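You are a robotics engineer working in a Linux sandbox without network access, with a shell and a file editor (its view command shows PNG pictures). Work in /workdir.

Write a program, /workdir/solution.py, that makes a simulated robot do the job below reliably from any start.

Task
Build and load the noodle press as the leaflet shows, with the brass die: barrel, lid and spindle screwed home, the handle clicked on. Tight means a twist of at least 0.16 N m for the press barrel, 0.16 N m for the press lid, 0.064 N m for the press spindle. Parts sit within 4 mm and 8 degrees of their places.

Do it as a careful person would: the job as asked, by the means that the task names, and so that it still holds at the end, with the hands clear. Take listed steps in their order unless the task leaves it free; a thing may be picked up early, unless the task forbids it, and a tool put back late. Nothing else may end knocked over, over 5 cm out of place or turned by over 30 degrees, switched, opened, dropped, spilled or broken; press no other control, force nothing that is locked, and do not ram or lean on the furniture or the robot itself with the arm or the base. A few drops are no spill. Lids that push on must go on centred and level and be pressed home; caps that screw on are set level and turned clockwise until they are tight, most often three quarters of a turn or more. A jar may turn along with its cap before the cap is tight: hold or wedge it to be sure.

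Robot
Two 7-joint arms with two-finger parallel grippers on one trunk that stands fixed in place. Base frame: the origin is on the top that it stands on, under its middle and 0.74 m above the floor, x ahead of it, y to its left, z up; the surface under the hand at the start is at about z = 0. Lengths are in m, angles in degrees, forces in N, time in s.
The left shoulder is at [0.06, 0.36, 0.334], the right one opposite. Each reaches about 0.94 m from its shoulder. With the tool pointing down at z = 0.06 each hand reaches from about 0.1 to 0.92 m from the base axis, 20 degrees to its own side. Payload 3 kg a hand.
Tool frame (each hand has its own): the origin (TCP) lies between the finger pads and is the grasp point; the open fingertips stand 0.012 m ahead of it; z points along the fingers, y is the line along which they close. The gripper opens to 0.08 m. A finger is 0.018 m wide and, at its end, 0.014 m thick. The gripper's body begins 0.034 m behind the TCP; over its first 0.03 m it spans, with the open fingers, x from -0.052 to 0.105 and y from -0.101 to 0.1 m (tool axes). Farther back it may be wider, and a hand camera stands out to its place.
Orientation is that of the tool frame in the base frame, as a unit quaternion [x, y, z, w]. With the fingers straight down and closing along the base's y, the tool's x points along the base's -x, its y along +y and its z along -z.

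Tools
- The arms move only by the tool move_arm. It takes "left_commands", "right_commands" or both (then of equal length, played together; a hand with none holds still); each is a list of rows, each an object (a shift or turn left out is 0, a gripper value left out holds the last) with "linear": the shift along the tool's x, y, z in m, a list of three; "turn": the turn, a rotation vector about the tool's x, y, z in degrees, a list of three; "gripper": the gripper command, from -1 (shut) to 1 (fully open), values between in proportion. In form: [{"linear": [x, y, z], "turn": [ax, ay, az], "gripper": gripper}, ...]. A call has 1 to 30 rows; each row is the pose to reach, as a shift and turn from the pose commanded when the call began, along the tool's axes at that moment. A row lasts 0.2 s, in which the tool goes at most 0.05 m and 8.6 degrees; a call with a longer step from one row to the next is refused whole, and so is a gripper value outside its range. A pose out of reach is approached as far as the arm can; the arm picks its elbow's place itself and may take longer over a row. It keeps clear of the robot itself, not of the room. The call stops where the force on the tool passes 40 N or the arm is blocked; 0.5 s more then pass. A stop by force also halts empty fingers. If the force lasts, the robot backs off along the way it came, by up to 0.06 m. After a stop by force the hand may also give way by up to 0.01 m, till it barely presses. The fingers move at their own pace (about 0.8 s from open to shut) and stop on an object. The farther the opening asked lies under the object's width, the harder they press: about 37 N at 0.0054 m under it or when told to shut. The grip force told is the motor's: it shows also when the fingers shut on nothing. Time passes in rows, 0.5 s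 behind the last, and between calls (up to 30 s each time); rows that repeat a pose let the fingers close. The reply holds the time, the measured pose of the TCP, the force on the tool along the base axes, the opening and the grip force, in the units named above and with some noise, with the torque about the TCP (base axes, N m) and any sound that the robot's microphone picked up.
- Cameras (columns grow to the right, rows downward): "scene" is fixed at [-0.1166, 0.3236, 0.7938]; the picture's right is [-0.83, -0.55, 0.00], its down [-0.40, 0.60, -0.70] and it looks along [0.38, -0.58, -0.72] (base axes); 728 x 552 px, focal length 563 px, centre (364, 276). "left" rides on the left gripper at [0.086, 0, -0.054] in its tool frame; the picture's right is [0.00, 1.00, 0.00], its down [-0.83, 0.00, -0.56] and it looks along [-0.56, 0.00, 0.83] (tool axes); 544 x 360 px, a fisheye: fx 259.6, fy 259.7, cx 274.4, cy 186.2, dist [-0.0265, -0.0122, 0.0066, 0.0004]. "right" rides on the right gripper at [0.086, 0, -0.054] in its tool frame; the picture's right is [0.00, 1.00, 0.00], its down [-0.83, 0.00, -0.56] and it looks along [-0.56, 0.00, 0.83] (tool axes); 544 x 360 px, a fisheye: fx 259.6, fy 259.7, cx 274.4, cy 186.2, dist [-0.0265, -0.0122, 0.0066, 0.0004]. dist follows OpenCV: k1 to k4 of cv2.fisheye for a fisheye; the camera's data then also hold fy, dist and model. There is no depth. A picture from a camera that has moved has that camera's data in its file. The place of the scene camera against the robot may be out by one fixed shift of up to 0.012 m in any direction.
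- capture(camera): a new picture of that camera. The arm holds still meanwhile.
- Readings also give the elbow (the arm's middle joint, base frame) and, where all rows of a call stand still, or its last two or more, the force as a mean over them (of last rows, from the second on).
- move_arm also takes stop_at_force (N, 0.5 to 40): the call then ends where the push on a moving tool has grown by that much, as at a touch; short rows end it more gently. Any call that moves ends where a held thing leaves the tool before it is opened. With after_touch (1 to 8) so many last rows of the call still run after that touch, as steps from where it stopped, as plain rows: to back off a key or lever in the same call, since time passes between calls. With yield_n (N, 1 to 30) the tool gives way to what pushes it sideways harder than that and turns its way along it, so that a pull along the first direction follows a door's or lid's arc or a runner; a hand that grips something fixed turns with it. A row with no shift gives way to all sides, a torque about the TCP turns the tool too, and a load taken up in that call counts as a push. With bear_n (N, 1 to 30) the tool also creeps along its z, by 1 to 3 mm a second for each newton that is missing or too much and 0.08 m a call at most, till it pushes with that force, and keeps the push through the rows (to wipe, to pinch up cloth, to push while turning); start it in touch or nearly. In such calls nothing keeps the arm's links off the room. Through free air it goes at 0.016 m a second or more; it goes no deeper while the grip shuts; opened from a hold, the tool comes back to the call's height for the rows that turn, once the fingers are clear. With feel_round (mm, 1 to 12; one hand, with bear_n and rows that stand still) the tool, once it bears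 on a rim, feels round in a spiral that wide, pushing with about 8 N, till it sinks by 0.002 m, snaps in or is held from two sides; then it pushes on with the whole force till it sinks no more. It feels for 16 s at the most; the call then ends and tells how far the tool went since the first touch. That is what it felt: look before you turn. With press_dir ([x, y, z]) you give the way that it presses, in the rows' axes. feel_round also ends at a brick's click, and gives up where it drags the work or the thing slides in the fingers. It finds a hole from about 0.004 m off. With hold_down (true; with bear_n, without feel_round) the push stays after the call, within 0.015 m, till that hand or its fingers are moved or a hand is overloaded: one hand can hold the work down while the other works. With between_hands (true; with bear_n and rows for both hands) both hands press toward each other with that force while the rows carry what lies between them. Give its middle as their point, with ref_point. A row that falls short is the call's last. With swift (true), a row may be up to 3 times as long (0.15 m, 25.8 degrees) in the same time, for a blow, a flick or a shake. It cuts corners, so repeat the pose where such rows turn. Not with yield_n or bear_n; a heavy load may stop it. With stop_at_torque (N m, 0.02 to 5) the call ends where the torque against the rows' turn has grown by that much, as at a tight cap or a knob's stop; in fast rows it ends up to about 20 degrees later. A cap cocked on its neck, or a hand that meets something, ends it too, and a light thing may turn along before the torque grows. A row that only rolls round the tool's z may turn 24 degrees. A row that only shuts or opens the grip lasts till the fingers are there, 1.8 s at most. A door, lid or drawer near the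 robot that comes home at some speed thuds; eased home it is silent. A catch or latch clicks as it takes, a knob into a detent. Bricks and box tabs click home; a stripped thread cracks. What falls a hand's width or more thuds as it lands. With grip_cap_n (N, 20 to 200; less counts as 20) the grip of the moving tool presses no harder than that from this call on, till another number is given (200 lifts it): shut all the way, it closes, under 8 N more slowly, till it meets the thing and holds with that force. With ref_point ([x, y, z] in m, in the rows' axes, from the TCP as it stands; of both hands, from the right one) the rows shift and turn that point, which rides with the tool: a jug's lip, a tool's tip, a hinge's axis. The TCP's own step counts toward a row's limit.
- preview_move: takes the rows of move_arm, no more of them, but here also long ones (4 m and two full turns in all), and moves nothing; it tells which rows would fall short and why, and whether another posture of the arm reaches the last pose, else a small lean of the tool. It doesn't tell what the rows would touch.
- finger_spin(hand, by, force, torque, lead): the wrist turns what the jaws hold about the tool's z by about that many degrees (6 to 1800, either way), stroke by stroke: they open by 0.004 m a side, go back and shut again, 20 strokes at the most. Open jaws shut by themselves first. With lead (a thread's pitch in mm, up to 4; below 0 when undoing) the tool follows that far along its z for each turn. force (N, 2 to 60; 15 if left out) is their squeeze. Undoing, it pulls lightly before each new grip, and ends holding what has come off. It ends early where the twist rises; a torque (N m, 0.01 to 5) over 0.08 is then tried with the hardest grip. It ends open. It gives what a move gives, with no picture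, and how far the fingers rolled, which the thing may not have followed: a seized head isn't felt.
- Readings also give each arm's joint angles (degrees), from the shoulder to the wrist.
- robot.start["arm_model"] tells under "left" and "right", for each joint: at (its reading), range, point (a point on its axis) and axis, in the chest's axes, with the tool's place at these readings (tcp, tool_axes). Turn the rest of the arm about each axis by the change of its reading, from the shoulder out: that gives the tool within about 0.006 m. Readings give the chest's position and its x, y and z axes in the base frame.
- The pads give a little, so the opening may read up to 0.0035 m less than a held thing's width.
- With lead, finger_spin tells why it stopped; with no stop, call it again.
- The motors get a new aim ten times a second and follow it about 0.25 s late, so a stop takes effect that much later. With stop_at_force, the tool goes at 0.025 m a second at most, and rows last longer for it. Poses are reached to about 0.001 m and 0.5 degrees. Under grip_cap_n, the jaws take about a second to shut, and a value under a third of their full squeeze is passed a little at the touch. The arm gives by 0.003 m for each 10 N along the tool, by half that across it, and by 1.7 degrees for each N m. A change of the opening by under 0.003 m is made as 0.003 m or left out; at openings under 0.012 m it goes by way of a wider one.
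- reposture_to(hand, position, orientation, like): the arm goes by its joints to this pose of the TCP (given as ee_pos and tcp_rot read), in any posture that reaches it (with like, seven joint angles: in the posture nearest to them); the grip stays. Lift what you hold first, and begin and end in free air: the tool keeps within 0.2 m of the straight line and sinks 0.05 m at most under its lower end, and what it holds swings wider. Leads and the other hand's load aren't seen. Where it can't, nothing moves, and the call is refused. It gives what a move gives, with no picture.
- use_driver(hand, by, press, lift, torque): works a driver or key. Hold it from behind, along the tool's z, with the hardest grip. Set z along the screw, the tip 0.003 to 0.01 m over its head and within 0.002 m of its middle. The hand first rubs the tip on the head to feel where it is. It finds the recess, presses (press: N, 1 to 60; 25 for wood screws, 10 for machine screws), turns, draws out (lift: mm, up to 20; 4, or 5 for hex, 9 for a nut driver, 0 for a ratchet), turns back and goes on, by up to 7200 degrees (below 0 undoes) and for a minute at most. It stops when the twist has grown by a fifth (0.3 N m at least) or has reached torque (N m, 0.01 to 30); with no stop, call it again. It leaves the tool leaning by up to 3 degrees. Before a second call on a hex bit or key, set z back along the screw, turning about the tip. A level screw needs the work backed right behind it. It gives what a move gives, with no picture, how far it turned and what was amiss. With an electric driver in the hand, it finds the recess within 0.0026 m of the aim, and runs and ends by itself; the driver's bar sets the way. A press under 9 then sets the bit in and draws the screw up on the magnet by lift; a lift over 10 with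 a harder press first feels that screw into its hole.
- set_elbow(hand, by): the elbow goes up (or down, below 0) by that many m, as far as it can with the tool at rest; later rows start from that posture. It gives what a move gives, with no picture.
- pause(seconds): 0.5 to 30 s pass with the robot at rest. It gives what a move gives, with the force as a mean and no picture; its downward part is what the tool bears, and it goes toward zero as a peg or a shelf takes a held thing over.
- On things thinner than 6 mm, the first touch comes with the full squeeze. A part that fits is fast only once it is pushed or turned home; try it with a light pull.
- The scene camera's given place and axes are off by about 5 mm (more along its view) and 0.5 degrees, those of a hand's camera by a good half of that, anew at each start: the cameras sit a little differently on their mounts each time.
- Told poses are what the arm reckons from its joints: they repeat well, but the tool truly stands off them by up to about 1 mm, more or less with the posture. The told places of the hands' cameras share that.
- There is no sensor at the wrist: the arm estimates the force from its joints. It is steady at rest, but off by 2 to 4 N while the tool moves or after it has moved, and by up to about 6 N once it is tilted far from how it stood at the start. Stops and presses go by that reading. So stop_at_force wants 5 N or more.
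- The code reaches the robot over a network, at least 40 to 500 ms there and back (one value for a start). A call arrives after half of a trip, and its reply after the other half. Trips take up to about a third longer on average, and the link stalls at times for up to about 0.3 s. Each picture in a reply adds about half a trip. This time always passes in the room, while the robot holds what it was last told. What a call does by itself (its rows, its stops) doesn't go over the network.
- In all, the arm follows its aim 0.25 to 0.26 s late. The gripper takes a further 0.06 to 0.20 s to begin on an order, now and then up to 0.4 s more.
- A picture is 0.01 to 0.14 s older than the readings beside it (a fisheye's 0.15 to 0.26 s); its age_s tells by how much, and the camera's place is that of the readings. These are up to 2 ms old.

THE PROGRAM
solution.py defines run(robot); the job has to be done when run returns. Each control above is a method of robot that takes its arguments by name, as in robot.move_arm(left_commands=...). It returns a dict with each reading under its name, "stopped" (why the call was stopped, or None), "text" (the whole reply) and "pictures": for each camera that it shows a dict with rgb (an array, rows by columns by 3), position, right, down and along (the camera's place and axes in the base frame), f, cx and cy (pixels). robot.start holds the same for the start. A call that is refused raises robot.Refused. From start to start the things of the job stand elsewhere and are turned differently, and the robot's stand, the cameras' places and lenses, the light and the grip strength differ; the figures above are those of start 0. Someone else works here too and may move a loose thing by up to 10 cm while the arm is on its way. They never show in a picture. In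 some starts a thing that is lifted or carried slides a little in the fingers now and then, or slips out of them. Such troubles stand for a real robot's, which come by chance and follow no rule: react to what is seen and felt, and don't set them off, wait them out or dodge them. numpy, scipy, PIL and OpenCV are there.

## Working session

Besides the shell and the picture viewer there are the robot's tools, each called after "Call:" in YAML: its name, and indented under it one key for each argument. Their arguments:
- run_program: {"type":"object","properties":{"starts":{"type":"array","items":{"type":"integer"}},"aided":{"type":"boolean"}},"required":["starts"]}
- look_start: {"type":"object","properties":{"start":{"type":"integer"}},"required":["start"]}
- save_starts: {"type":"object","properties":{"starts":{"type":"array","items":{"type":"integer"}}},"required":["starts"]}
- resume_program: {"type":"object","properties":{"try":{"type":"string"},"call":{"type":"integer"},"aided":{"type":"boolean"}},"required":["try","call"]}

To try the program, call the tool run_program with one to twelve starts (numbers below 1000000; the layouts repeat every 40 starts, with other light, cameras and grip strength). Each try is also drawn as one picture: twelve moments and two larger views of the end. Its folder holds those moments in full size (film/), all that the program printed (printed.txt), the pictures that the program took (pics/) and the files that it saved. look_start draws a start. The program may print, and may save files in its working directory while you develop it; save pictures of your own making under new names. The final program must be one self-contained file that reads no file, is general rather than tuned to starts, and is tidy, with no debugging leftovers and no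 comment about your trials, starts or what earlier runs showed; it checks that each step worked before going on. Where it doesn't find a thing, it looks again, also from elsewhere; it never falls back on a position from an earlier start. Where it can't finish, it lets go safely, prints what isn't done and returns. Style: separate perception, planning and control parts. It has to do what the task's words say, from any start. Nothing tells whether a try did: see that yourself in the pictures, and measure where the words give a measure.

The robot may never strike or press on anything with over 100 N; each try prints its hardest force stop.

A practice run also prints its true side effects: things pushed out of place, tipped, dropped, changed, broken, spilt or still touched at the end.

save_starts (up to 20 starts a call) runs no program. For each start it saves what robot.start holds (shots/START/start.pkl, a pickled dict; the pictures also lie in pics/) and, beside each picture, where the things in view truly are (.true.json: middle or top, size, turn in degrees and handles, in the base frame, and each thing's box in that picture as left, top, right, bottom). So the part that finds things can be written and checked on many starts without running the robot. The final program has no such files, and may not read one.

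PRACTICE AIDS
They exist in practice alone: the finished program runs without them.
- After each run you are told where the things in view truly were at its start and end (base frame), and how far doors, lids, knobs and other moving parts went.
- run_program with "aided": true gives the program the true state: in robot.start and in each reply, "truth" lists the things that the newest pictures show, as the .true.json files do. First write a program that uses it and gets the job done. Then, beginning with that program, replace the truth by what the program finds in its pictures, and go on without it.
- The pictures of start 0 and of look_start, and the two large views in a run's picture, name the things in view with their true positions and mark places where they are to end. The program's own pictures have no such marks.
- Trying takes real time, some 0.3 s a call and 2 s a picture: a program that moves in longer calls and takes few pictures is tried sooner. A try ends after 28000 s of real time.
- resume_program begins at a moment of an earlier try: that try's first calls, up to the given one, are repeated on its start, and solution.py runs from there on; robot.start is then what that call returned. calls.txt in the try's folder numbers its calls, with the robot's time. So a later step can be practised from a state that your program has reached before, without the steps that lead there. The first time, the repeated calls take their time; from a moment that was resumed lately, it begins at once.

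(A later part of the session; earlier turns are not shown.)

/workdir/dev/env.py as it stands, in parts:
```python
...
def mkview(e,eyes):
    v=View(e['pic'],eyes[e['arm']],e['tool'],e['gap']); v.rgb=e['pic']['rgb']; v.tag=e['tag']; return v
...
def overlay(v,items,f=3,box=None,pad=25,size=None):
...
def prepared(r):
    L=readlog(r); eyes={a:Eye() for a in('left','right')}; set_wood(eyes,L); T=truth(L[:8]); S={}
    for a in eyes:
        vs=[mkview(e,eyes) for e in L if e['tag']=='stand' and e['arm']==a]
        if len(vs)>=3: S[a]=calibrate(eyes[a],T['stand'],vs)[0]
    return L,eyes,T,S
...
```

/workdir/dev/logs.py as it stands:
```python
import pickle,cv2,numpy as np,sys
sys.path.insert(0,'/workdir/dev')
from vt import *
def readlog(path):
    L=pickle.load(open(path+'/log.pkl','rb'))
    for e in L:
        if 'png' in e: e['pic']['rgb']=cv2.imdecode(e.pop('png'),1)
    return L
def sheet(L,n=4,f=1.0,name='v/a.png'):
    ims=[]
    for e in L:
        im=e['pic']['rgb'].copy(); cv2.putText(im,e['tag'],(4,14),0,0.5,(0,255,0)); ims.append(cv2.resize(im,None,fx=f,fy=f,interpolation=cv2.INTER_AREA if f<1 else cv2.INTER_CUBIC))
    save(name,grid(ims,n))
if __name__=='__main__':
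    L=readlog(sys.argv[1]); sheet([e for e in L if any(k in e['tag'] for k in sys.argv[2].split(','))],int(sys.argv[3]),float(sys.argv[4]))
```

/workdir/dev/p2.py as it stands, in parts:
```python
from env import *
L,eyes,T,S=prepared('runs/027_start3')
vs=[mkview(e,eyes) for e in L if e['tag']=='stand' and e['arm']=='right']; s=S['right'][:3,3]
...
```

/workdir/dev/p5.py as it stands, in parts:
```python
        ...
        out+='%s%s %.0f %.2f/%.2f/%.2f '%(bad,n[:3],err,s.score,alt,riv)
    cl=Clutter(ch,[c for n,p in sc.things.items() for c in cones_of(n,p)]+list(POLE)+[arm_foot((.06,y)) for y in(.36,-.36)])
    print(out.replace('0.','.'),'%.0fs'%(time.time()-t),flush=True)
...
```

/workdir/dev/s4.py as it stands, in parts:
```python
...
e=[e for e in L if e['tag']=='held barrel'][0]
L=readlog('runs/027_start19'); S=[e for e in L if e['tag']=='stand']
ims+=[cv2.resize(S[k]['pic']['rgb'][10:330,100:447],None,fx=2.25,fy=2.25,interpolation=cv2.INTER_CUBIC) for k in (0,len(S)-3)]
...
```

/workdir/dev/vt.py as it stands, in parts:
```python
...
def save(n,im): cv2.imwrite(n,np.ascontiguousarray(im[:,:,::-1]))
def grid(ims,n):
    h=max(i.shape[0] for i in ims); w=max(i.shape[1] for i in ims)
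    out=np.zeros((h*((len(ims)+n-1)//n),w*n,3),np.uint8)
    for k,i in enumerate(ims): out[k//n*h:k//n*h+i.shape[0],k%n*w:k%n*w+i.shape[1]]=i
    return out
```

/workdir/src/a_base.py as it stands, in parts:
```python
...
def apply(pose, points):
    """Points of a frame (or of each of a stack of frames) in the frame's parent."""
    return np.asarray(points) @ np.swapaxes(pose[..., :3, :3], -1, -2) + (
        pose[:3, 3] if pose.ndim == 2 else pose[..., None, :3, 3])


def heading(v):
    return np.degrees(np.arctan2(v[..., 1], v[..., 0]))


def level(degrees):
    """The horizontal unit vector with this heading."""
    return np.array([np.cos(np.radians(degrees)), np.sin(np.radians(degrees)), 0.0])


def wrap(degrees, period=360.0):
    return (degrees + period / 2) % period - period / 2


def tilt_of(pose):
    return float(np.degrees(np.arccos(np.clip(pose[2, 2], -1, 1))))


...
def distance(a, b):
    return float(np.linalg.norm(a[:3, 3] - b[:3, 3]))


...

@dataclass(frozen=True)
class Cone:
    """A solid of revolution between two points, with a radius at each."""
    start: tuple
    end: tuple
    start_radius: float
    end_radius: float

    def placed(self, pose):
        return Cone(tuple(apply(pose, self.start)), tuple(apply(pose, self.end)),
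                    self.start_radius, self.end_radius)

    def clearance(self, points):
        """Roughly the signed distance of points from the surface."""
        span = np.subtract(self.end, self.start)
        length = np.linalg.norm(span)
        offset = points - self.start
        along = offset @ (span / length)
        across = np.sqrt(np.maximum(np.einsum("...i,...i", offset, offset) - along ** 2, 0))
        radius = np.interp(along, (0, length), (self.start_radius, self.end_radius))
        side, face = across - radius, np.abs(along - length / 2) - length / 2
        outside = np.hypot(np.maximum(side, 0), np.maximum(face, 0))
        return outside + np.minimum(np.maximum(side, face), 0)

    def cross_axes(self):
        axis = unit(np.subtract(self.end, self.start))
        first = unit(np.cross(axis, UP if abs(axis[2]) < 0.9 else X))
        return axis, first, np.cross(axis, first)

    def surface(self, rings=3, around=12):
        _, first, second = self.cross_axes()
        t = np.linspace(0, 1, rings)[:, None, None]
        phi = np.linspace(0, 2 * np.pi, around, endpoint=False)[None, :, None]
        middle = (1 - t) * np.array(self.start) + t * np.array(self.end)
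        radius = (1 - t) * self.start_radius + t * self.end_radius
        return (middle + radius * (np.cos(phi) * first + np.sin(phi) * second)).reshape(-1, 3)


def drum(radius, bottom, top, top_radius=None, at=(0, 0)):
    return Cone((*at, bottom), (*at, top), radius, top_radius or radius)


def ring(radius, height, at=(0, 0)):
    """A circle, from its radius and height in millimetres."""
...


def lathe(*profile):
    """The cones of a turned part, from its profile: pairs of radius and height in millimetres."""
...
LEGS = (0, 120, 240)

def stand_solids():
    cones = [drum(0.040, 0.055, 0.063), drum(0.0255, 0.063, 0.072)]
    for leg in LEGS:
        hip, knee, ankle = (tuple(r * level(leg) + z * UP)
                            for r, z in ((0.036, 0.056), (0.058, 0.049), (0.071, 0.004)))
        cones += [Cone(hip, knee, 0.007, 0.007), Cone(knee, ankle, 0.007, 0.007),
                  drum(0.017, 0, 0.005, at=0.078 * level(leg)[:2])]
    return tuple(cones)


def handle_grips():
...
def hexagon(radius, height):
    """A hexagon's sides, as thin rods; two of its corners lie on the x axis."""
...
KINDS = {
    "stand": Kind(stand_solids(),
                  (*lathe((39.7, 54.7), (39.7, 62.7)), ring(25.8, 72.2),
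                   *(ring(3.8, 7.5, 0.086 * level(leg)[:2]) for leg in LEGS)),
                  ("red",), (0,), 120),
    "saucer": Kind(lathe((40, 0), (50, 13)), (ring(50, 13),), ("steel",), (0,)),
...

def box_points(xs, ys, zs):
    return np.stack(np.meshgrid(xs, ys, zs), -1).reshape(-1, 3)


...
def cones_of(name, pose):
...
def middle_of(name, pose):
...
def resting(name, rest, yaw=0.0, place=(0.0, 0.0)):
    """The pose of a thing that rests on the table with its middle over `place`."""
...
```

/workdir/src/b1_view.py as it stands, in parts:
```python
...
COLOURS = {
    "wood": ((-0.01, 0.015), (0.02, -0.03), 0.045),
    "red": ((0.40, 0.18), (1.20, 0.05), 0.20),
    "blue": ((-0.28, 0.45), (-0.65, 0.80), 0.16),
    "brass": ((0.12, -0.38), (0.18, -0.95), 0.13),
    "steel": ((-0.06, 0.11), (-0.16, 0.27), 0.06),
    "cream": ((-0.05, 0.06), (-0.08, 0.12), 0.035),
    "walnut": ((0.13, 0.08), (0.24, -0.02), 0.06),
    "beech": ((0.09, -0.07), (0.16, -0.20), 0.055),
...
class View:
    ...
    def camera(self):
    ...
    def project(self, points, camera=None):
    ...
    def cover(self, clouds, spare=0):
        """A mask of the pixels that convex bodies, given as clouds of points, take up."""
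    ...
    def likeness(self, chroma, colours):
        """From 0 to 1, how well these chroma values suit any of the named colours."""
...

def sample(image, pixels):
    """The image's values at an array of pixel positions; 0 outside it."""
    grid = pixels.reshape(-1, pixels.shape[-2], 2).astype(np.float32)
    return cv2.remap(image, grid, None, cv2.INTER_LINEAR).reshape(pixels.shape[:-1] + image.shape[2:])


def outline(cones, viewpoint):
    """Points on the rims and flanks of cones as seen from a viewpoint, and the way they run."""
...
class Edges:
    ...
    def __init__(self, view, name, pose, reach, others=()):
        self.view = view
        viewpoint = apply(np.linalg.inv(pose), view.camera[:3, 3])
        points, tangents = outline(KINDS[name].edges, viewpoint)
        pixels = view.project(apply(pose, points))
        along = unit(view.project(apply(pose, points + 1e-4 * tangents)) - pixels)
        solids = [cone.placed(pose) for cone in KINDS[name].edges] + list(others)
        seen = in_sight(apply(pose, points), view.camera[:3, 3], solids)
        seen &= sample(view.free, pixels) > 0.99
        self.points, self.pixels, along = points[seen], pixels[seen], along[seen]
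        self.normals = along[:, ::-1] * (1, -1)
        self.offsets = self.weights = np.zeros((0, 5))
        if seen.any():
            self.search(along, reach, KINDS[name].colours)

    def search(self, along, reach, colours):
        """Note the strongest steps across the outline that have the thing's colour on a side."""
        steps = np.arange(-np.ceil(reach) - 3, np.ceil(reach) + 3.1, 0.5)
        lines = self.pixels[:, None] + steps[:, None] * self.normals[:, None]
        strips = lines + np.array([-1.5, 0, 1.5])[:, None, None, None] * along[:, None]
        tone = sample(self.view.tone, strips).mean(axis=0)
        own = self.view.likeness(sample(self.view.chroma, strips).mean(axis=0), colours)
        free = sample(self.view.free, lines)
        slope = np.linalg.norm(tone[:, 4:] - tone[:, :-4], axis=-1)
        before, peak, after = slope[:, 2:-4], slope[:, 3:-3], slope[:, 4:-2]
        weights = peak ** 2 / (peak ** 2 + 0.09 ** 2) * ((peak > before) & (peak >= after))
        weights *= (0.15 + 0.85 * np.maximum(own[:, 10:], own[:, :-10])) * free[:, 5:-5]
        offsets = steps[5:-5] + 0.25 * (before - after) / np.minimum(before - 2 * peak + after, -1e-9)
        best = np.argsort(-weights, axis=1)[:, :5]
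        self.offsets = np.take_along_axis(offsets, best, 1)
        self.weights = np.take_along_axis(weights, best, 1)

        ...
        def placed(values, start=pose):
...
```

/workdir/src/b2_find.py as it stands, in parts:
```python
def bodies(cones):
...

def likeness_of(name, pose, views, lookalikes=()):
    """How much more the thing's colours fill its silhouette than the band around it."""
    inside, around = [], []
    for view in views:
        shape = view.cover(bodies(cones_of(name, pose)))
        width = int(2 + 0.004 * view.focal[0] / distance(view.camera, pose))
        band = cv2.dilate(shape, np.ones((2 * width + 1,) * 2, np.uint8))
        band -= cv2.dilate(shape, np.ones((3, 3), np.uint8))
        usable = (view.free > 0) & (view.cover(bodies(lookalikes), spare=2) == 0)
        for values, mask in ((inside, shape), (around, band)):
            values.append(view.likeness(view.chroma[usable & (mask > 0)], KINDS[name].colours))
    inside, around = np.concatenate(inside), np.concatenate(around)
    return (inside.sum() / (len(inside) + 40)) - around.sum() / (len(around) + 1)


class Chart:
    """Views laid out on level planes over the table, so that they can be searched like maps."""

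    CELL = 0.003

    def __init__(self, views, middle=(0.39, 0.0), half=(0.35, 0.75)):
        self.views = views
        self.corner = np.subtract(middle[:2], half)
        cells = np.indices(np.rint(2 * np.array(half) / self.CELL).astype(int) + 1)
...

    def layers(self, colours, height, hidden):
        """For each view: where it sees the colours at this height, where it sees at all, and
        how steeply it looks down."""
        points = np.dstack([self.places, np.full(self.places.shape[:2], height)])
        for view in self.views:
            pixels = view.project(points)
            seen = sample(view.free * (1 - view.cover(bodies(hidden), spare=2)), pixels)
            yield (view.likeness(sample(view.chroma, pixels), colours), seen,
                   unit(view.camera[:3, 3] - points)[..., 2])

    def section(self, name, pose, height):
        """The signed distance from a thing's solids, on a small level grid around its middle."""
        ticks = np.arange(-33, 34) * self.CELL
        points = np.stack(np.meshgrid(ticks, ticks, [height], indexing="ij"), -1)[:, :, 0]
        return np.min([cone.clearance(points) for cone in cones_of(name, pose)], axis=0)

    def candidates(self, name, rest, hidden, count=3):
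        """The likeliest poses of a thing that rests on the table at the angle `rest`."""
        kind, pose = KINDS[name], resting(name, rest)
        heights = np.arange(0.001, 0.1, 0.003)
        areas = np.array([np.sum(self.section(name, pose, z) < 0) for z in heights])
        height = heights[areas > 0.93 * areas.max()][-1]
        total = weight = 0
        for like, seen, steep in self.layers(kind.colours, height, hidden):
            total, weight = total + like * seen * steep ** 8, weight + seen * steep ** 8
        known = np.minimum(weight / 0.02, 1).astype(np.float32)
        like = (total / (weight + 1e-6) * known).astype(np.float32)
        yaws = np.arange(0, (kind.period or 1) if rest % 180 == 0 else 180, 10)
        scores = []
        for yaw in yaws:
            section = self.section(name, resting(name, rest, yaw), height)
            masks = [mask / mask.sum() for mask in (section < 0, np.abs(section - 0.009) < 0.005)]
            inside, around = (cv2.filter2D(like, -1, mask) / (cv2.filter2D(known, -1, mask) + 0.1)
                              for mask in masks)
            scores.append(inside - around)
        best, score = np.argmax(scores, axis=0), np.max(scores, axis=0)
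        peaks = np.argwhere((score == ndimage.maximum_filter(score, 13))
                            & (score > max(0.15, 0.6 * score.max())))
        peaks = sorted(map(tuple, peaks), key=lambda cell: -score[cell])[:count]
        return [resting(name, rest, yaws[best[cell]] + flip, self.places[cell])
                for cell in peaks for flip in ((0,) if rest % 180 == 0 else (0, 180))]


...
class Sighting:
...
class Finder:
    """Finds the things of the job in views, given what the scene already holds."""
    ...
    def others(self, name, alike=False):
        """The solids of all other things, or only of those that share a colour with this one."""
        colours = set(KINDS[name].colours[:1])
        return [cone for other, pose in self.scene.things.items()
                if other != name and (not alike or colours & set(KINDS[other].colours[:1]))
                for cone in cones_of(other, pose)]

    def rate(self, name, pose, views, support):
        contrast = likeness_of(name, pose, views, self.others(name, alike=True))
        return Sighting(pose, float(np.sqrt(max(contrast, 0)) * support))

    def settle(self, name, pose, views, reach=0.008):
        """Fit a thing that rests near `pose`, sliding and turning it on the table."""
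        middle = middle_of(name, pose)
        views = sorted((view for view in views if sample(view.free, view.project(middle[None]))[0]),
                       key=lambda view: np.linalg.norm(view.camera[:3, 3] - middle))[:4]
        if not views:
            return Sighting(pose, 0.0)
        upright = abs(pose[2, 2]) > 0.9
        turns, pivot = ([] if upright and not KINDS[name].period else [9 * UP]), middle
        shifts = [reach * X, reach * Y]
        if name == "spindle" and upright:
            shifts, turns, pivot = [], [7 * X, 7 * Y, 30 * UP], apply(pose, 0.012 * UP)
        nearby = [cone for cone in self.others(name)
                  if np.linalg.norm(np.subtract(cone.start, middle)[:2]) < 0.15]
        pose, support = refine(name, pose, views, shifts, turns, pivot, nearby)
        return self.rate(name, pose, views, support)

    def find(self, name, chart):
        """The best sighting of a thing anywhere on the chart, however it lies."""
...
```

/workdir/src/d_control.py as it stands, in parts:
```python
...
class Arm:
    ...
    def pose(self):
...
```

```bash
cd /workdir; python3 - <<'E'
s=open('/workdir/src/b2_find.py').read()
a=s.index('def likeness_of'); b=s.index('class Chart')
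s=s[:a]+'''def likeness_of(name, pose, views, others):
    """How much of a thing's silhouette has its colour, and how much of a band around it is wood."""
    inside, around = [], []
    for view in views:
        shape = view.cover(bodies(cones_of(name, pose)))
        width = int(3 + 0.004 * view.focal[0] / distance(view.camera, pose))
        band = cv2.dilate(shape, np.ones((2 * width + 1,) * 2, np.uint8))
        band -= cv2.dilate(shape, np.ones((5, 5), np.uint8))
        core = cv2.erode(shape, np.ones((3, 3), np.uint8))
        usable = view.free > 0
        inside.append(view.likeness(view.chroma[usable & (core > 0)], KINDS[name].colours[:1]))
        usable &= view.cover(bodies(others), spare=2) == 0
        around.append(view.likeness(view.chroma[usable & (band > 0)], ("wood",)))
    inside, around = np.concatenate(inside), np.concatenate(around)
    return inside.sum() / (len(inside) + 10), (around.sum() + 10) / (len(around) + 20)


'''+s[b:]
a=s.index('    def rate'); b=s.index('    def settle')
s=s[:a]+'''    def rate(self, name, pose, views, support):
        fill, free = likeness_of(name, pose, views, self.others(name))
        self.parts = (support, fill, free)
        s = Sighting(pose, float(support * fill ** 2 * free))
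        s.parts = self.parts
        return s

'''+s[b:]
s=s.replace("self.layers(kind.colours, height, hidden)","self.layers(kind.colours[:1], height, hidden)")
s=s.replace("return Sighting(pose, 0.0)\n","s = Sighting(pose, 0.0); s.parts = (0, 0, 0); return s\n")
open('/workdir/src/b2_find.py','w').write(s)
s=open('/workdir/dev/p5.py').read()
a=s.index("        riv="); b=s.index("    cl=Clutter")
s=s[:a]+'''        good=[x for x in F.last if np.linalg.norm(middle_of(n,x.pose)-middle_of(n,T[n]))<.012]
        riv=max([x for x in F.last if not any(x is g for g in good)],key=lambda x:x.score,default=None)
        g=max(good,key=lambda x:x.score,default=None)
        f=lambda x:'-' if x is None else '%02d:%02d:%02d'%tuple(np.minimum(np.array(x.parts)*100,99))
        bad='!' if err>7 or s.pose[:3,2]@T[n][:3,2]<.97 else ''
        out+='%s%s %s/%s '%(bad,n[:3],f(g),f(riv))
'''+s[b:]
open('/workdir/dev/p5.py','w').write(s)
E
(python3 dev/p5.py 1 2 c > v/o1.txt 2>&1 &) ; python3 dev/p5.py 0 2 c; sleep 8; cat v/o1.txt
```

```text
t1 sta 64:32:73/20:30:82 sau 84:91:94/37:91:01 blo 69:76:85/- die 86:98:98/81:87:97 bar 45:69:88/27:77:44 dou 63:76:85/24:52:73 pis 78:93:98/- lid 69:89:96/41:87:74 spi 48:52:94/26:54:61 han 57:47:93/-  11s
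10 sta 53:31:83/17:28:96 sau 68:92:96/32:84:01 blo 60:82:89/- die 67:96:99/79:87:97 bar 39:63:98/23:79:46 dou 49:78:93/23:59:85 pis 68:93:86/- lid 60:85:98/30:86:73 spi 46:56:96/26:94:53 han 52:43:97/-  12s
14 sta 61:34:85/21:28:89 sau 77:95:93/- blo 62:81:96/- die 83:98:98/73:87:97 !bar 42:65:90/52:98:46 dou 62:93:90/28:78:79 pis 76:96:98/- lid 66:93:98/41:88:75 !spi 50:57:95/44:95:52 han 42:34:99/-  13s
t3 sta 63:32:73/22:25:73 sau 82:93:99/44:94:01 blo 66:82:91/- die 80:98:99/83:90:98 bar 47:76:96/19:35:99 dou 67:84:94/26:63:91 pis 78:94:97/- lid 57:71:80/34:72:55 !spi 53:58:97/43:92:51 han 61:47:96/-  13s
t5 sta 62:34:87/19:30:90 sau 77:95:99/- blo 65:78:95/- die 82:98:99/71:89:98 bar 34:73:99/24:85:57 dou 58:89:93/24:67:92 pis 71:95:99/- lid 66:90:99/30:61:67 !spi 51:56:96/41:94:51 han 46:36:98/-  12s
t7 sta 58:31:81/17:28:95 sau 69:95:98/35:87:00 blo 67:82:89/- die 77:98:77/75:86:97 bar 39:79:94/21:81:58 dou 52:90:95/20:69:88 pis 72:93:99/- lid 56:86:97/33:86:74 spi 49:65:96/25:85:03 !han 56:51:96/-  12s
t2 !sta -/20:30:97 sau 68:90:91/- blo 57:80:95/- die 65:92:99/70:88:94 bar 41:82:94/40:97:51 dou 56:86:90/24:78:59 pis 66:94:97/23:22:08 !lid -/50:66:87 !spi 45:51:83/46:94:52 han 55:48:98/-  13s
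11 sta 58:28:87/19:27:96 sau 81:92:98/37:96:01 blo 71:83:97/- die 85:99:94/86:90:97 bar 39:74:96/25:82:46 dou 63:84:95/23:62:88 pis 78:90:99/34:85:78 lid 70:84:99/34:82:76 spi 54:58:97/27:64:83 han 67:53:99/28:26:93  12s
19 sta 55:32:72/19:30:95 sau 81:97:96/32:87:00 blo 64:79:92/- die 76:97:99/44:86:92 bar 39:71:74/31:80:21 dou 56:94:54/39:88:02 pis 78:95:97/23:41:02 lid 65:89:97/39:89:76 spi 53:66:96/31:70:16 han 44:32:98/-  12s
t4 sta 60:30:71/22:31:78 sau 81:92:94/35:96:01 blo 71:81:88/- die 82:98:99/81:91:95 bar 46:74:96/33:82:51 dou 65:81:96/28:66:94 pis 82:95:94/- lid 69:89:95/35:90:67 !spi 53:55:79/30:94:53 han 61:48:93/-  12s
t6 sta 55:33:86/21:32:94 sau 75:95:99/14:62:87 blo 58:80:95/- die 74:97:97/67:86:98 !bar 47:92:99/20:74:82 dou 56:89:93/22:62:94 pis 66:94:97/- lid 63:93:97/37:89:72 spi 44:61:96/29:94:54 han 59:49:98/18:26:88  12s
t9 sta 66:33:84/21:31:94 sau 83:92:96/34:92:01 blo 69:79:93/- die 85:95:97/81:87:97 bar 44:83:99/32:76:92 dou 64:78:54/24:54:94 pis 70:88:98/- lid 67:85:97/42:87:76 spi 53:65:96/32:91:57 han 59:47:98/26:25:49  11s
```

View /workdir/v/c0.png

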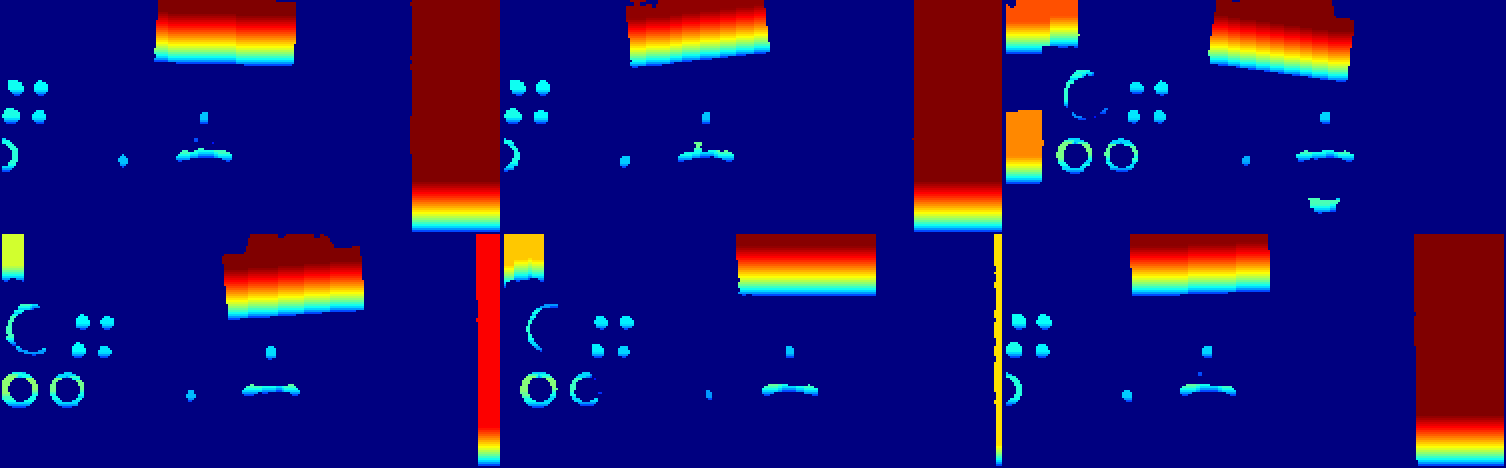

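```bash
cd /workdir; cat > dev/p6.py <<'E'
from env import *
class Sc: pass
L,eyes,T,S=prepared('runs/027_start3')
vs=[mkview(e,eyes) for e in L[:8]]; sc=Sc(); sc.things={}; F=Finder(sc); ch=Chart(vs)
ims=[]
for n,k in(('stand',0),('handle',1),('barrel',1),('spindle',2)):
    s=F.find(n,ch); print(s.pose,s.parts)
    v=vs[k]; im=v.rgb.copy(); m=v.cover(bodies(cones_of(n,s.pose))); lk=v.likeness(v.chroma,KINDS[n].colours[:1])
    im=np.dstack([lk*255,m*120,v.likeness(v.chroma,('wood',))*200]).astype(np.uint8); c=v.project(middle_of(n,s.pose if n!='spindle' else T[n])[None])[0]
    ims.append(cv2.resize(cv2.getRectSubPix(im,(130,130),tuple(map(float,c))),None,fx=3,fy=3,interpolation=0))
save('v/a.png',grid(ims,4))
E
python3 dev/p6.py
```

```text
[[ 0.8543 -0.5197  0.      0.3084]
 [ 0.5197  0.8543  0.     -0.0596]
 [ 0.      0.      1.      0.    ]
 [ 0.      0.      0.      1.    ]] (0.6374533892981206, np.float32(0.32814357), np.float32(0.7369394))
[[-0.9643 -0.2649  0.      0.2265]
 [ 0.2649 -0.9643  0.     -0.3138]
 [ 0.      0.      1.      0.    ]
 [ 0.      0.      0.      1.    ]] (0.614713454252187, np.float32(0.47718826), np.float32(0.96740997))
[[-0.2521 -0.0456 -0.9666  0.2391]
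 [-0.9677  0.0119  0.2518 -0.2135]
 [ 0.      0.9989 -0.0471  0.0299]
 [ 0.      0.      0.      1.    ]] (0.47995549701676754, np.float32(0.7670675), np.float32(0.96727353))
[[ 0.9994  0.002  -0.0342  0.5817]
 [-0.0342  0.0575 -0.9978  0.779 ]
 [ 0.      0.9983  0.0576  0.0063]
 [ 0.      0.      0.      1.    ]] (0.4336858433911073, np.float32(0.9224542), np.float32(0.517896))
```

View /workdir/v/a.png

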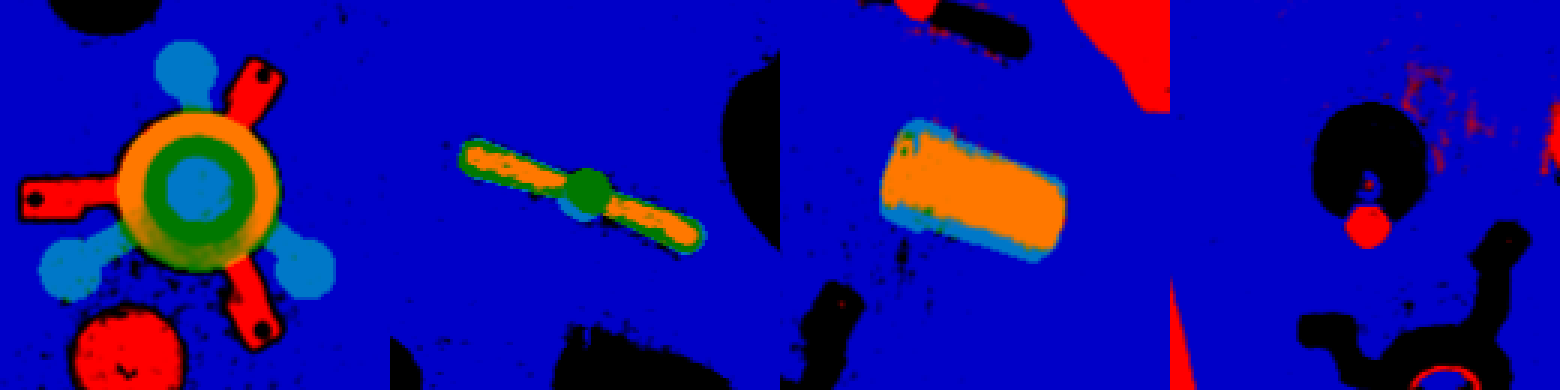

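```bash
cd /workdir; python3 - <<'E'
s=open('/workdir/src/a_base.py').read()
a=s.index('@dataclass(frozen=True)\nclass Kind'); b=s.index('def box_points')
s=s[:a]+'''@dataclass(frozen=True)
class Kind:
    """What is known beforehand of a kind of thing."""
    colour: str
    solids: tuple         # a few cones that enclose it
    edges: tuple = ()     # the cones whose rims and flanks show in a picture, if not its solids
    plain: tuple = ()     # the cones that show its colour, if not its solids
    rests: tuple = (0,)   # the angles about its x axis at which it can rest, the likeliest first
    period: int = 0       # the turn about its axis after which it looks the same; 0 if it is round

    @property
    def height(self):
        return max(cone.end[2] for cone in self.solids)


KINDS = {
    "stand": Kind(
        "red", lathe((40, 55), (40, 63), (26, 63), (26, 72)) + stand_legs(),
        edges=(*lathe((39.7, 54.7), (39.7, 62.7)), ring(25.8, 72.2),
               *(ring(3.8, 7.5, 0.086 * level(leg)[:2]) for leg in LEGS)),
        plain=stand_legs(), period=120),
    "saucer": Kind("steel", lathe((40, 0), (50, 13)), edges=(ring(50, 13),)),
    "block": Kind("beech", lathe((35, 0), (35, 30))),
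    "die": Kind(
        "brass", lathe((22, 0), (22, 14)), edges=lathe((21, 0), (22, 1), (22, 13), (21, 14)),
        plain=lathe((9, 10), (9, 14)), rests=(0, 90)),
    "barrel": Kind(
        "steel", lathe((29, 0), (29, 19), (25.5, 19), (25.5, 92)),
        edges=(*lathe((29, 0), (29, 19), (25.6, 19), (25.6, 91), (24.6, 92)),
               ring(22.8, 92), ring(26, 0.1)),
        rests=(92.7, 0, 180)),
    "dough": Kind("cream", lathe((20, 0), (20, 60)), edges=lathe((20, 0.5), (20, 58.5)),
                  rests=(0, 90)),
    "piston": Kind(
        "blue", lathe((22, 0), (22, 24)),
        edges=lathe((19.8, 0), (21.8, 2), (21.8, 23), (20.8, 24)), rests=(0, 90)),
    "lid": Kind(
        "red", lathe((29, 0), (29, 27), (12, 27), (12, 37)),
        edges=(*lathe((28, 0), (29, 1), (29, 25.5), (27, 27.5), (12, 27.5), (12, 37)),
               ring(5.9, 37), ring(26, 0.1)),
        rests=(0, 90, 180)),
    "spindle": Kind(
        "steel", lathe((6, 0), (6, 72), (10.5, 72), (10.5, 86), (5, 86), (5, 100)),
        edges=(*lathe((5.8, 0), (5.8, 72)), *hexagon(0.0115, 0.072), *hexagon(0.0115, 0.086),
               *lathe((5, 86), (5, 99), (4, 100))),
        plain=lathe((6, 40), (6, 84), (10, 84), (10, 86), (5, 86), (5, 100)),
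        rests=(86.7,), period=60),
    "handle": Kind(
        "walnut", lathe((13, 0), (13, 23)) + handle_grips(),
        edges=(*lathe((13, 0), (13, 21), (11, 23)), ring(5.5, 0.1), *handle_grips()),
        plain=handle_grips(), rests=(0, 90, 180), period=180),
}


'''+s[b:]
s=s.replace('''def stand_solids():
    cones = [drum(0.040, 0.055, 0.063), drum(0.0255, 0.063, 0.072)]
''','''def stand_legs():
    cones = []
''')
open('/workdir/src/a_base.py','w').write(s)
s=open('/workdir/src/b1_view.py').read()
s=s.replace('''"walnut": ((0.13, 0.08), (0.24, -0.02), 0.06)''','''"walnut": ((0.11, 0.05), (0.24, 0.02), 0.075)''')
a=s.index('    def likeness'); b=s.index('def sample')
s=s[:a]+'''    def likeness(self, chroma, colour):
        """From 0 to 1, how well these chroma values suit the named colour."""
        start, end, width = (np.array(value, np.float32) for value in COLOURS[colour])
        offset, span = chroma - self.eye.wood - start, end - start
        along = np.clip(offset @ span / (span @ span), 0, 1)
        miss = np.linalg.norm(offset - along[..., None] * span, axis=-1)
        return np.clip(2 - 1.5 * miss / width, 0, 1)


'''+s[b:]
s=s.replace('''        self.view = view
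        viewpoint''','''        self.view, kind = view, KINDS[name]
        viewpoint''').replace("outline(KINDS[name].edges, viewpoint)","outline(kind.edges or kind.solids, viewpoint)").replace("for cone in KINDS[name].edges]","for cone in kind.edges or kind.solids]").replace("KINDS[name].colours)","kind.colour)").replace("reach, colours):","reach, colour):")
s=s.replace('''        own = self.view.likeness(sample(self.view.chroma, strips).mean(axis=0), colours)
''','''        chroma = sample(self.view.chroma, strips).mean(axis=0)
        own = self.view.likeness(chroma, colour)
        if colour == "walnut":
            own = np.maximum(own, self.view.likeness(chroma, "steel"))
''')
open('/workdir/src/b1_view.py','w').write(s)
s=open('/workdir/src/b2_find.py').read()
s=s.replace('''        core = cv2.erode(shape, np.ones((3, 3), np.uint8))
''','''        core = view.cover(bodies(cone.placed(pose) for cone in kind.plain or kind.solids))
        core = cv2.erode(core, np.ones((3, 3), np.uint8))
''').replace("KINDS[name].colours[:1]))\n        usable","kind.colour))\n        usable").replace('("wood",)','"wood"').replace("    inside, around = [], []\n","    kind, inside, around = KINDS[name], [], []\n")
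s=s.replace("kind.colours[:1]","kind.colour").replace("layers(self, colours,","layers(self, colour,").replace("pixels), colours)","pixels), colour)").replace("sees the colours","sees the colour")
s=s.replace('''        colours = set(KINDS[name].colours[:1])
''','').replace("(not alike or colours & set(KINDS[other].colours[:1]))","(not alike or KINDS[other].colour == KINDS[name].colour)")
a=s.index('    def section'); b=s.index('    def candidates')
s=s[:a]+'''    def sections(self, name, pose, heights):
        """The signed distance from a thing's solids, on small level grids around the origin."""
        ticks = np.arange(-38, 39) * self.CELL
        points = np.stack(np.meshgrid(ticks, ticks, heights, indexing="ij"), -1)
        return np.min([cone.clearance(points) for cone in cones_of(name, pose)], axis=0)

'''+s[b:]
s=s.replace('''        areas = np.array([np.sum(self.section(name, pose, z) < 0) for z in heights])
''','''        sections = self.sections(name, pose, heights)
        areas = np.sum(sections < 0, axis=(0, 1))
''').replace('''            section = self.section(name, resting(name, rest, yaw), height)
            masks = [mask / mask.sum() for mask in (section < 0, np.abs(section - 0.009) < 0.005)]''','''            plan = ndimage.rotate(sections.min(axis=2), yaw, reshape=False, order=1, cval=1.0)
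            masks = [mask / mask.sum() for mask in (plan < 0, np.abs(plan - 0.009) < 0.005)]''')
s=s.replace("support * fill ** 2 * free)","support * min(fill / 0.65, 1) ** 2 * free ** 2)")
open('/workdir/src/b2_find.py','w').write(s)
s=open('/workdir/dev/p5.py').read()
s=s.replace("<.97 else","<.97 or (n=='stand' and abs(wrap(heading(s.pose[:3,0]),120))>3) else")
open('/workdir/dev/p5.py','w').write(s)
E
(python3 dev/p5.py 1 2 c > v/o1.txt 2>&1 &) ; python3 dev/p5.py 0 2 c; sleep 8; cat v/o1.txt
```

```text
t1 sta 81:68:90/20:01:82 sau 84:91:94/37:91:01 blo 69:76:82/- die 86:95:98/81:47:97 bar 45:69:88/27:77:44 dou 63:76:85/24:52:73 pis 78:93:98/- lid 69:89:96/41:87:74 spi 48:64:96/22:63:62 han 54:58:93/-  11s
10 sta 68:64:94/17:01:94 sau 68:92:96/32:84:01 blo 60:82:89/- die 67:95:99/79:56:97 bar 39:63:99/18:47:82 dou 49:78:93/23:53:97 pis 68:93:86/- lid 60:85:98/29:67:64 spi 46:72:96/26:97:53 han 51:57:97/-  11s
14 sta 79:72:96/21:01:93 sau 77:95:93/- blo 62:81:96/- die 83:95:98/73:52:97 bar 42:65:90/52:98:46 dou 62:93:90/28:78:79 pis 76:96:98/- lid 66:93:98/44:85:73 spi 50:71:95/44:96:52 !han 35:34:99/-  12s
t3 sta 81:71:92/- sau 82:93:99/44:94:01 blo 66:82:91/- die 80:93:99/83:56:98 bar 47:76:96/19:35:99 dou 67:84:94/26:63:91 pis 78:94:97/30:89:69 lid 57:71:81/35:72:61 spi 53:73:97/43:91:52 han 57:60:96/-  12s
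t5 sta 79:66:98/19:00:93 sau 77:95:99/- blo 65:78:95/- die 82:95:99/71:65:98 bar 34:73:99/24:67:76 dou 58:89:93/24:67:91 pis 71:95:99/- lid 66:90:99/32:89:76 spi 51:74:96/41:92:53 han 44:43:98/-  11s
t7 sta 73:68:90/16:00:96 sau 69:95:98/35:87:00 blo 67:82:89/- die 77:96:97/75:59:97 bar 39:79:95/17:62:79 dou 52:90:95/21:69:90 pis 72:93:99/- lid 56:86:97/29:78:65 spi 49:80:96/25:90:03 han 53:69:96/-  10s
t2 sta 64:63:89/19:02:97 sau 68:90:91/- blo 57:80:96/- die 65:95:99/70:54:94 bar 41:82:94/42:85:59 dou 56:86:90/24:78:59 pis 66:94:97/31:90:70 !lid 65:96:98/33:95:73 spi 45:68:96/44:95:54 han 53:62:98/-  11s
11 sta 78:71:98/18:04:95 sau 81:92:98/38:96:01 blo 71:83:97/- die 85:96:94/86:48:97 bar 39:74:96/17:61:79 dou 63:84:95/23:63:88 pis 78:90:99/34:85:78 lid 70:84:99/32:82:75 spi 54:74:97/27:90:83 han 64:65:99/23:28:92  11s
19 sta 67:60:86/16:19:76 sau 81:97:96/37:81:01 blo 64:79:92/- die 76:96:99/44:66:92 bar 39:71:86/19:40:95 dou 56:94:54/28:90:03 pis 78:95:97/23:45:02 lid 65:89:97/32:41:97 spi 53:79:96/31:71:16 han 44:42:98/-  12s
t4 sta 79:71:85/22:14:79 sau 81:92:94/35:96:01 blo 71:81:93/- die 82:95:99/81:62:95 bar 46:74:96/21:55:81 dou 65:81:96/29:63:84 pis 82:95:94/27:89:66 lid 69:89:93/36:83:64 spi 53:72:96/30:92:53 han 58:59:93/-  12s
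t6 sta 68:64:97/21:02:95 sau 75:95:99/14:62:87 blo 58:80:95/- die 74:95:97/67:63:98 !bar 47:92:99/20:74:82 dou 56:89:93/22:62:94 pis 66:94:97/- lid 63:93:97/40:87:70 spi 44:75:96/29:94:54 han 59:71:98/18:41:88  12s
t9 sta 83:67:96/21:00:92 sau 83:92:96/34:92:01 blo 69:79:93/- die 85:94:97/81:51:97 bar 44:83:99/32:76:92 dou 64:78:54/24:53:94 pis 70:88:98/- lid 67:85:97/44:88:78 spi 53:78:96/32:85:57 han 57:59:97/23:34:49  11s
```

```bash
cd /workdir; python3 - <<'E'
s=open('/workdir/src/b2_find.py').read()
s=s.replace('''        usable &= view.cover(bodies(others), spare=2) == 0
        around.append(view.likeness(view.chroma[usable & (band > 0)], "wood"))
''','''        band = usable & (band > 0)
        around.append(np.maximum(view.likeness(view.chroma[band], "wood"),
                                 view.cover(bodies(others), spare=2)[band]))
''').replace("support * min(fill / 0.65, 1) ** 2 * free ** 2)","support * fill ** 2 * free ** 3)")
open('/workdir/src/b2_find.py','w').write(s)
E
cat > dev/p6.py <<'E'
from env import *
class Sc: pass
ims=[]
for r,n in(('027_start14','handle'),('027_start19','handle'),('027_start6','barrel'),('026_start2','lid')):
    L,eyes,T,S=prepared('runs/'+r)
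    vs=[mkview(e,eyes) for e in L[:8]]; sc=Sc(); sc.things={'stand':T['stand']}; F=Finder(sc); ch=Chart(vs)
    s=F.find(n,ch); print(r,[(round(tilt_of(x.pose)),round(heading(x.pose[:3,2])),np.round(x.parts,2)) for x in F.last],heading(T[n][:3,2]))
    m=middle_of(n,T[n]); vs.sort(key=lambda v:np.linalg.norm(v.camera[:3,3]-m))
    for v in vs[:2]:
        ims.append(overlay(v,[(n,s.pose)],4,size=400))
        if n=='handle':
            P=apply(T[n],np.array([(x,0,.0125) for x in(-.06,-.04,-.025,.025,.04,.06)])); print((sample(v.chroma,v.project(P))-v.eye.wood).round(2).tolist())
save('v/a.png',grid(ims,4))
E
python3 dev/p6.py
```

```text
027_start14 [(0, 0, array([0.34, 0.31, 0.98])), (90, 81, array([0.35, 0.34, 0.99])), (90, -100, array([0.35, 0.34, 0.99])), (180, 80, array([0.32, 0.33, 0.99]))] 0.0
[[0.23000000417232513, -0.07000000029802322], [0.20999999344348907, -0.009999999776482582], [0.2199999988079071, -0.029999999329447746], [0.23000000417232513, -0.05000000074505806], [0.1899999976158142, -0.05999999865889549], [0.18000000715255737, 0.05999999865889549]]
[[0.23999999463558197, -0.07999999821186066], [0.1899999976158142, -0.05000000074505806], [0.20999999344348907, -0.03999999910593033], [0.2199999988079071, -0.07000000029802322], [0.23999999463558197, -0.07000000029802322], [0.15000000596046448, 0.019999999552965164]]
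027_start19 [(0, 0, array([0.45, 0.43, 0.99])), (90, -18, array([0.37, 0.43, 0.99])), (90, 162, array([0.38, 0.44, 0.99])), (180, -18, array([0.37, 0.43, 0.99]))] 0.0
[[0.18000000715255737, 0.0], [0.18000000715255737, 0.009999999776482582], [0.12999999523162842, 0.009999999776482582], [0.14000000059604645, -0.009999999776482582], [0.14000000059604645, 0.029999999329447746], [0.17000000178813934, 0.0]]
[[0.12999999523162842, 0.05000000074505806], [0.14000000059604645, 0.07000000029802322], [0.14000000059604645, 0.07000000029802322], [0.12999999523162842, 0.07999999821186066], [0.10000000149011612, 0.05000000074505806], [0.1599999964237213, 0.029999999329447746]]
027_start6 [(93, -71, array([0.47, 0.92, 0.99])), (93, 106, array([0.34, 0.9 , 0.99])), (93, -5, array([0.26, 0.89, 0.68])), (93, 176, array([0.27, 0.9 , 0.64])), (93, -4, array([0.26, 0.89, 0.62])), (93, 177, array([0.25, 0.89, 0.62])), (0, 0, array([0.16, 0.36, 0.99])), (0, 0, array([0.19, 0.68, 0.73])), (0, 0, array([0.18, 0.6 , 0.55])), (180, -90, array([0.27, 0.49, 0.37])), (180, -90, array([0.27, 0.5 , 0.37])), (180, -90, array([0.2 , 0.74, 0.83]))] 21.999999999999996
026_start2 [(0, 0, array([0.65, 0.96, 0.99])), (90, -91, array([0.33, 0.96, 0.73])), (90, 92, array([0.3 , 0.8 , 0.67])), (180, -90, array([0.48, 0.94, 0.97]))] 0.0
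```

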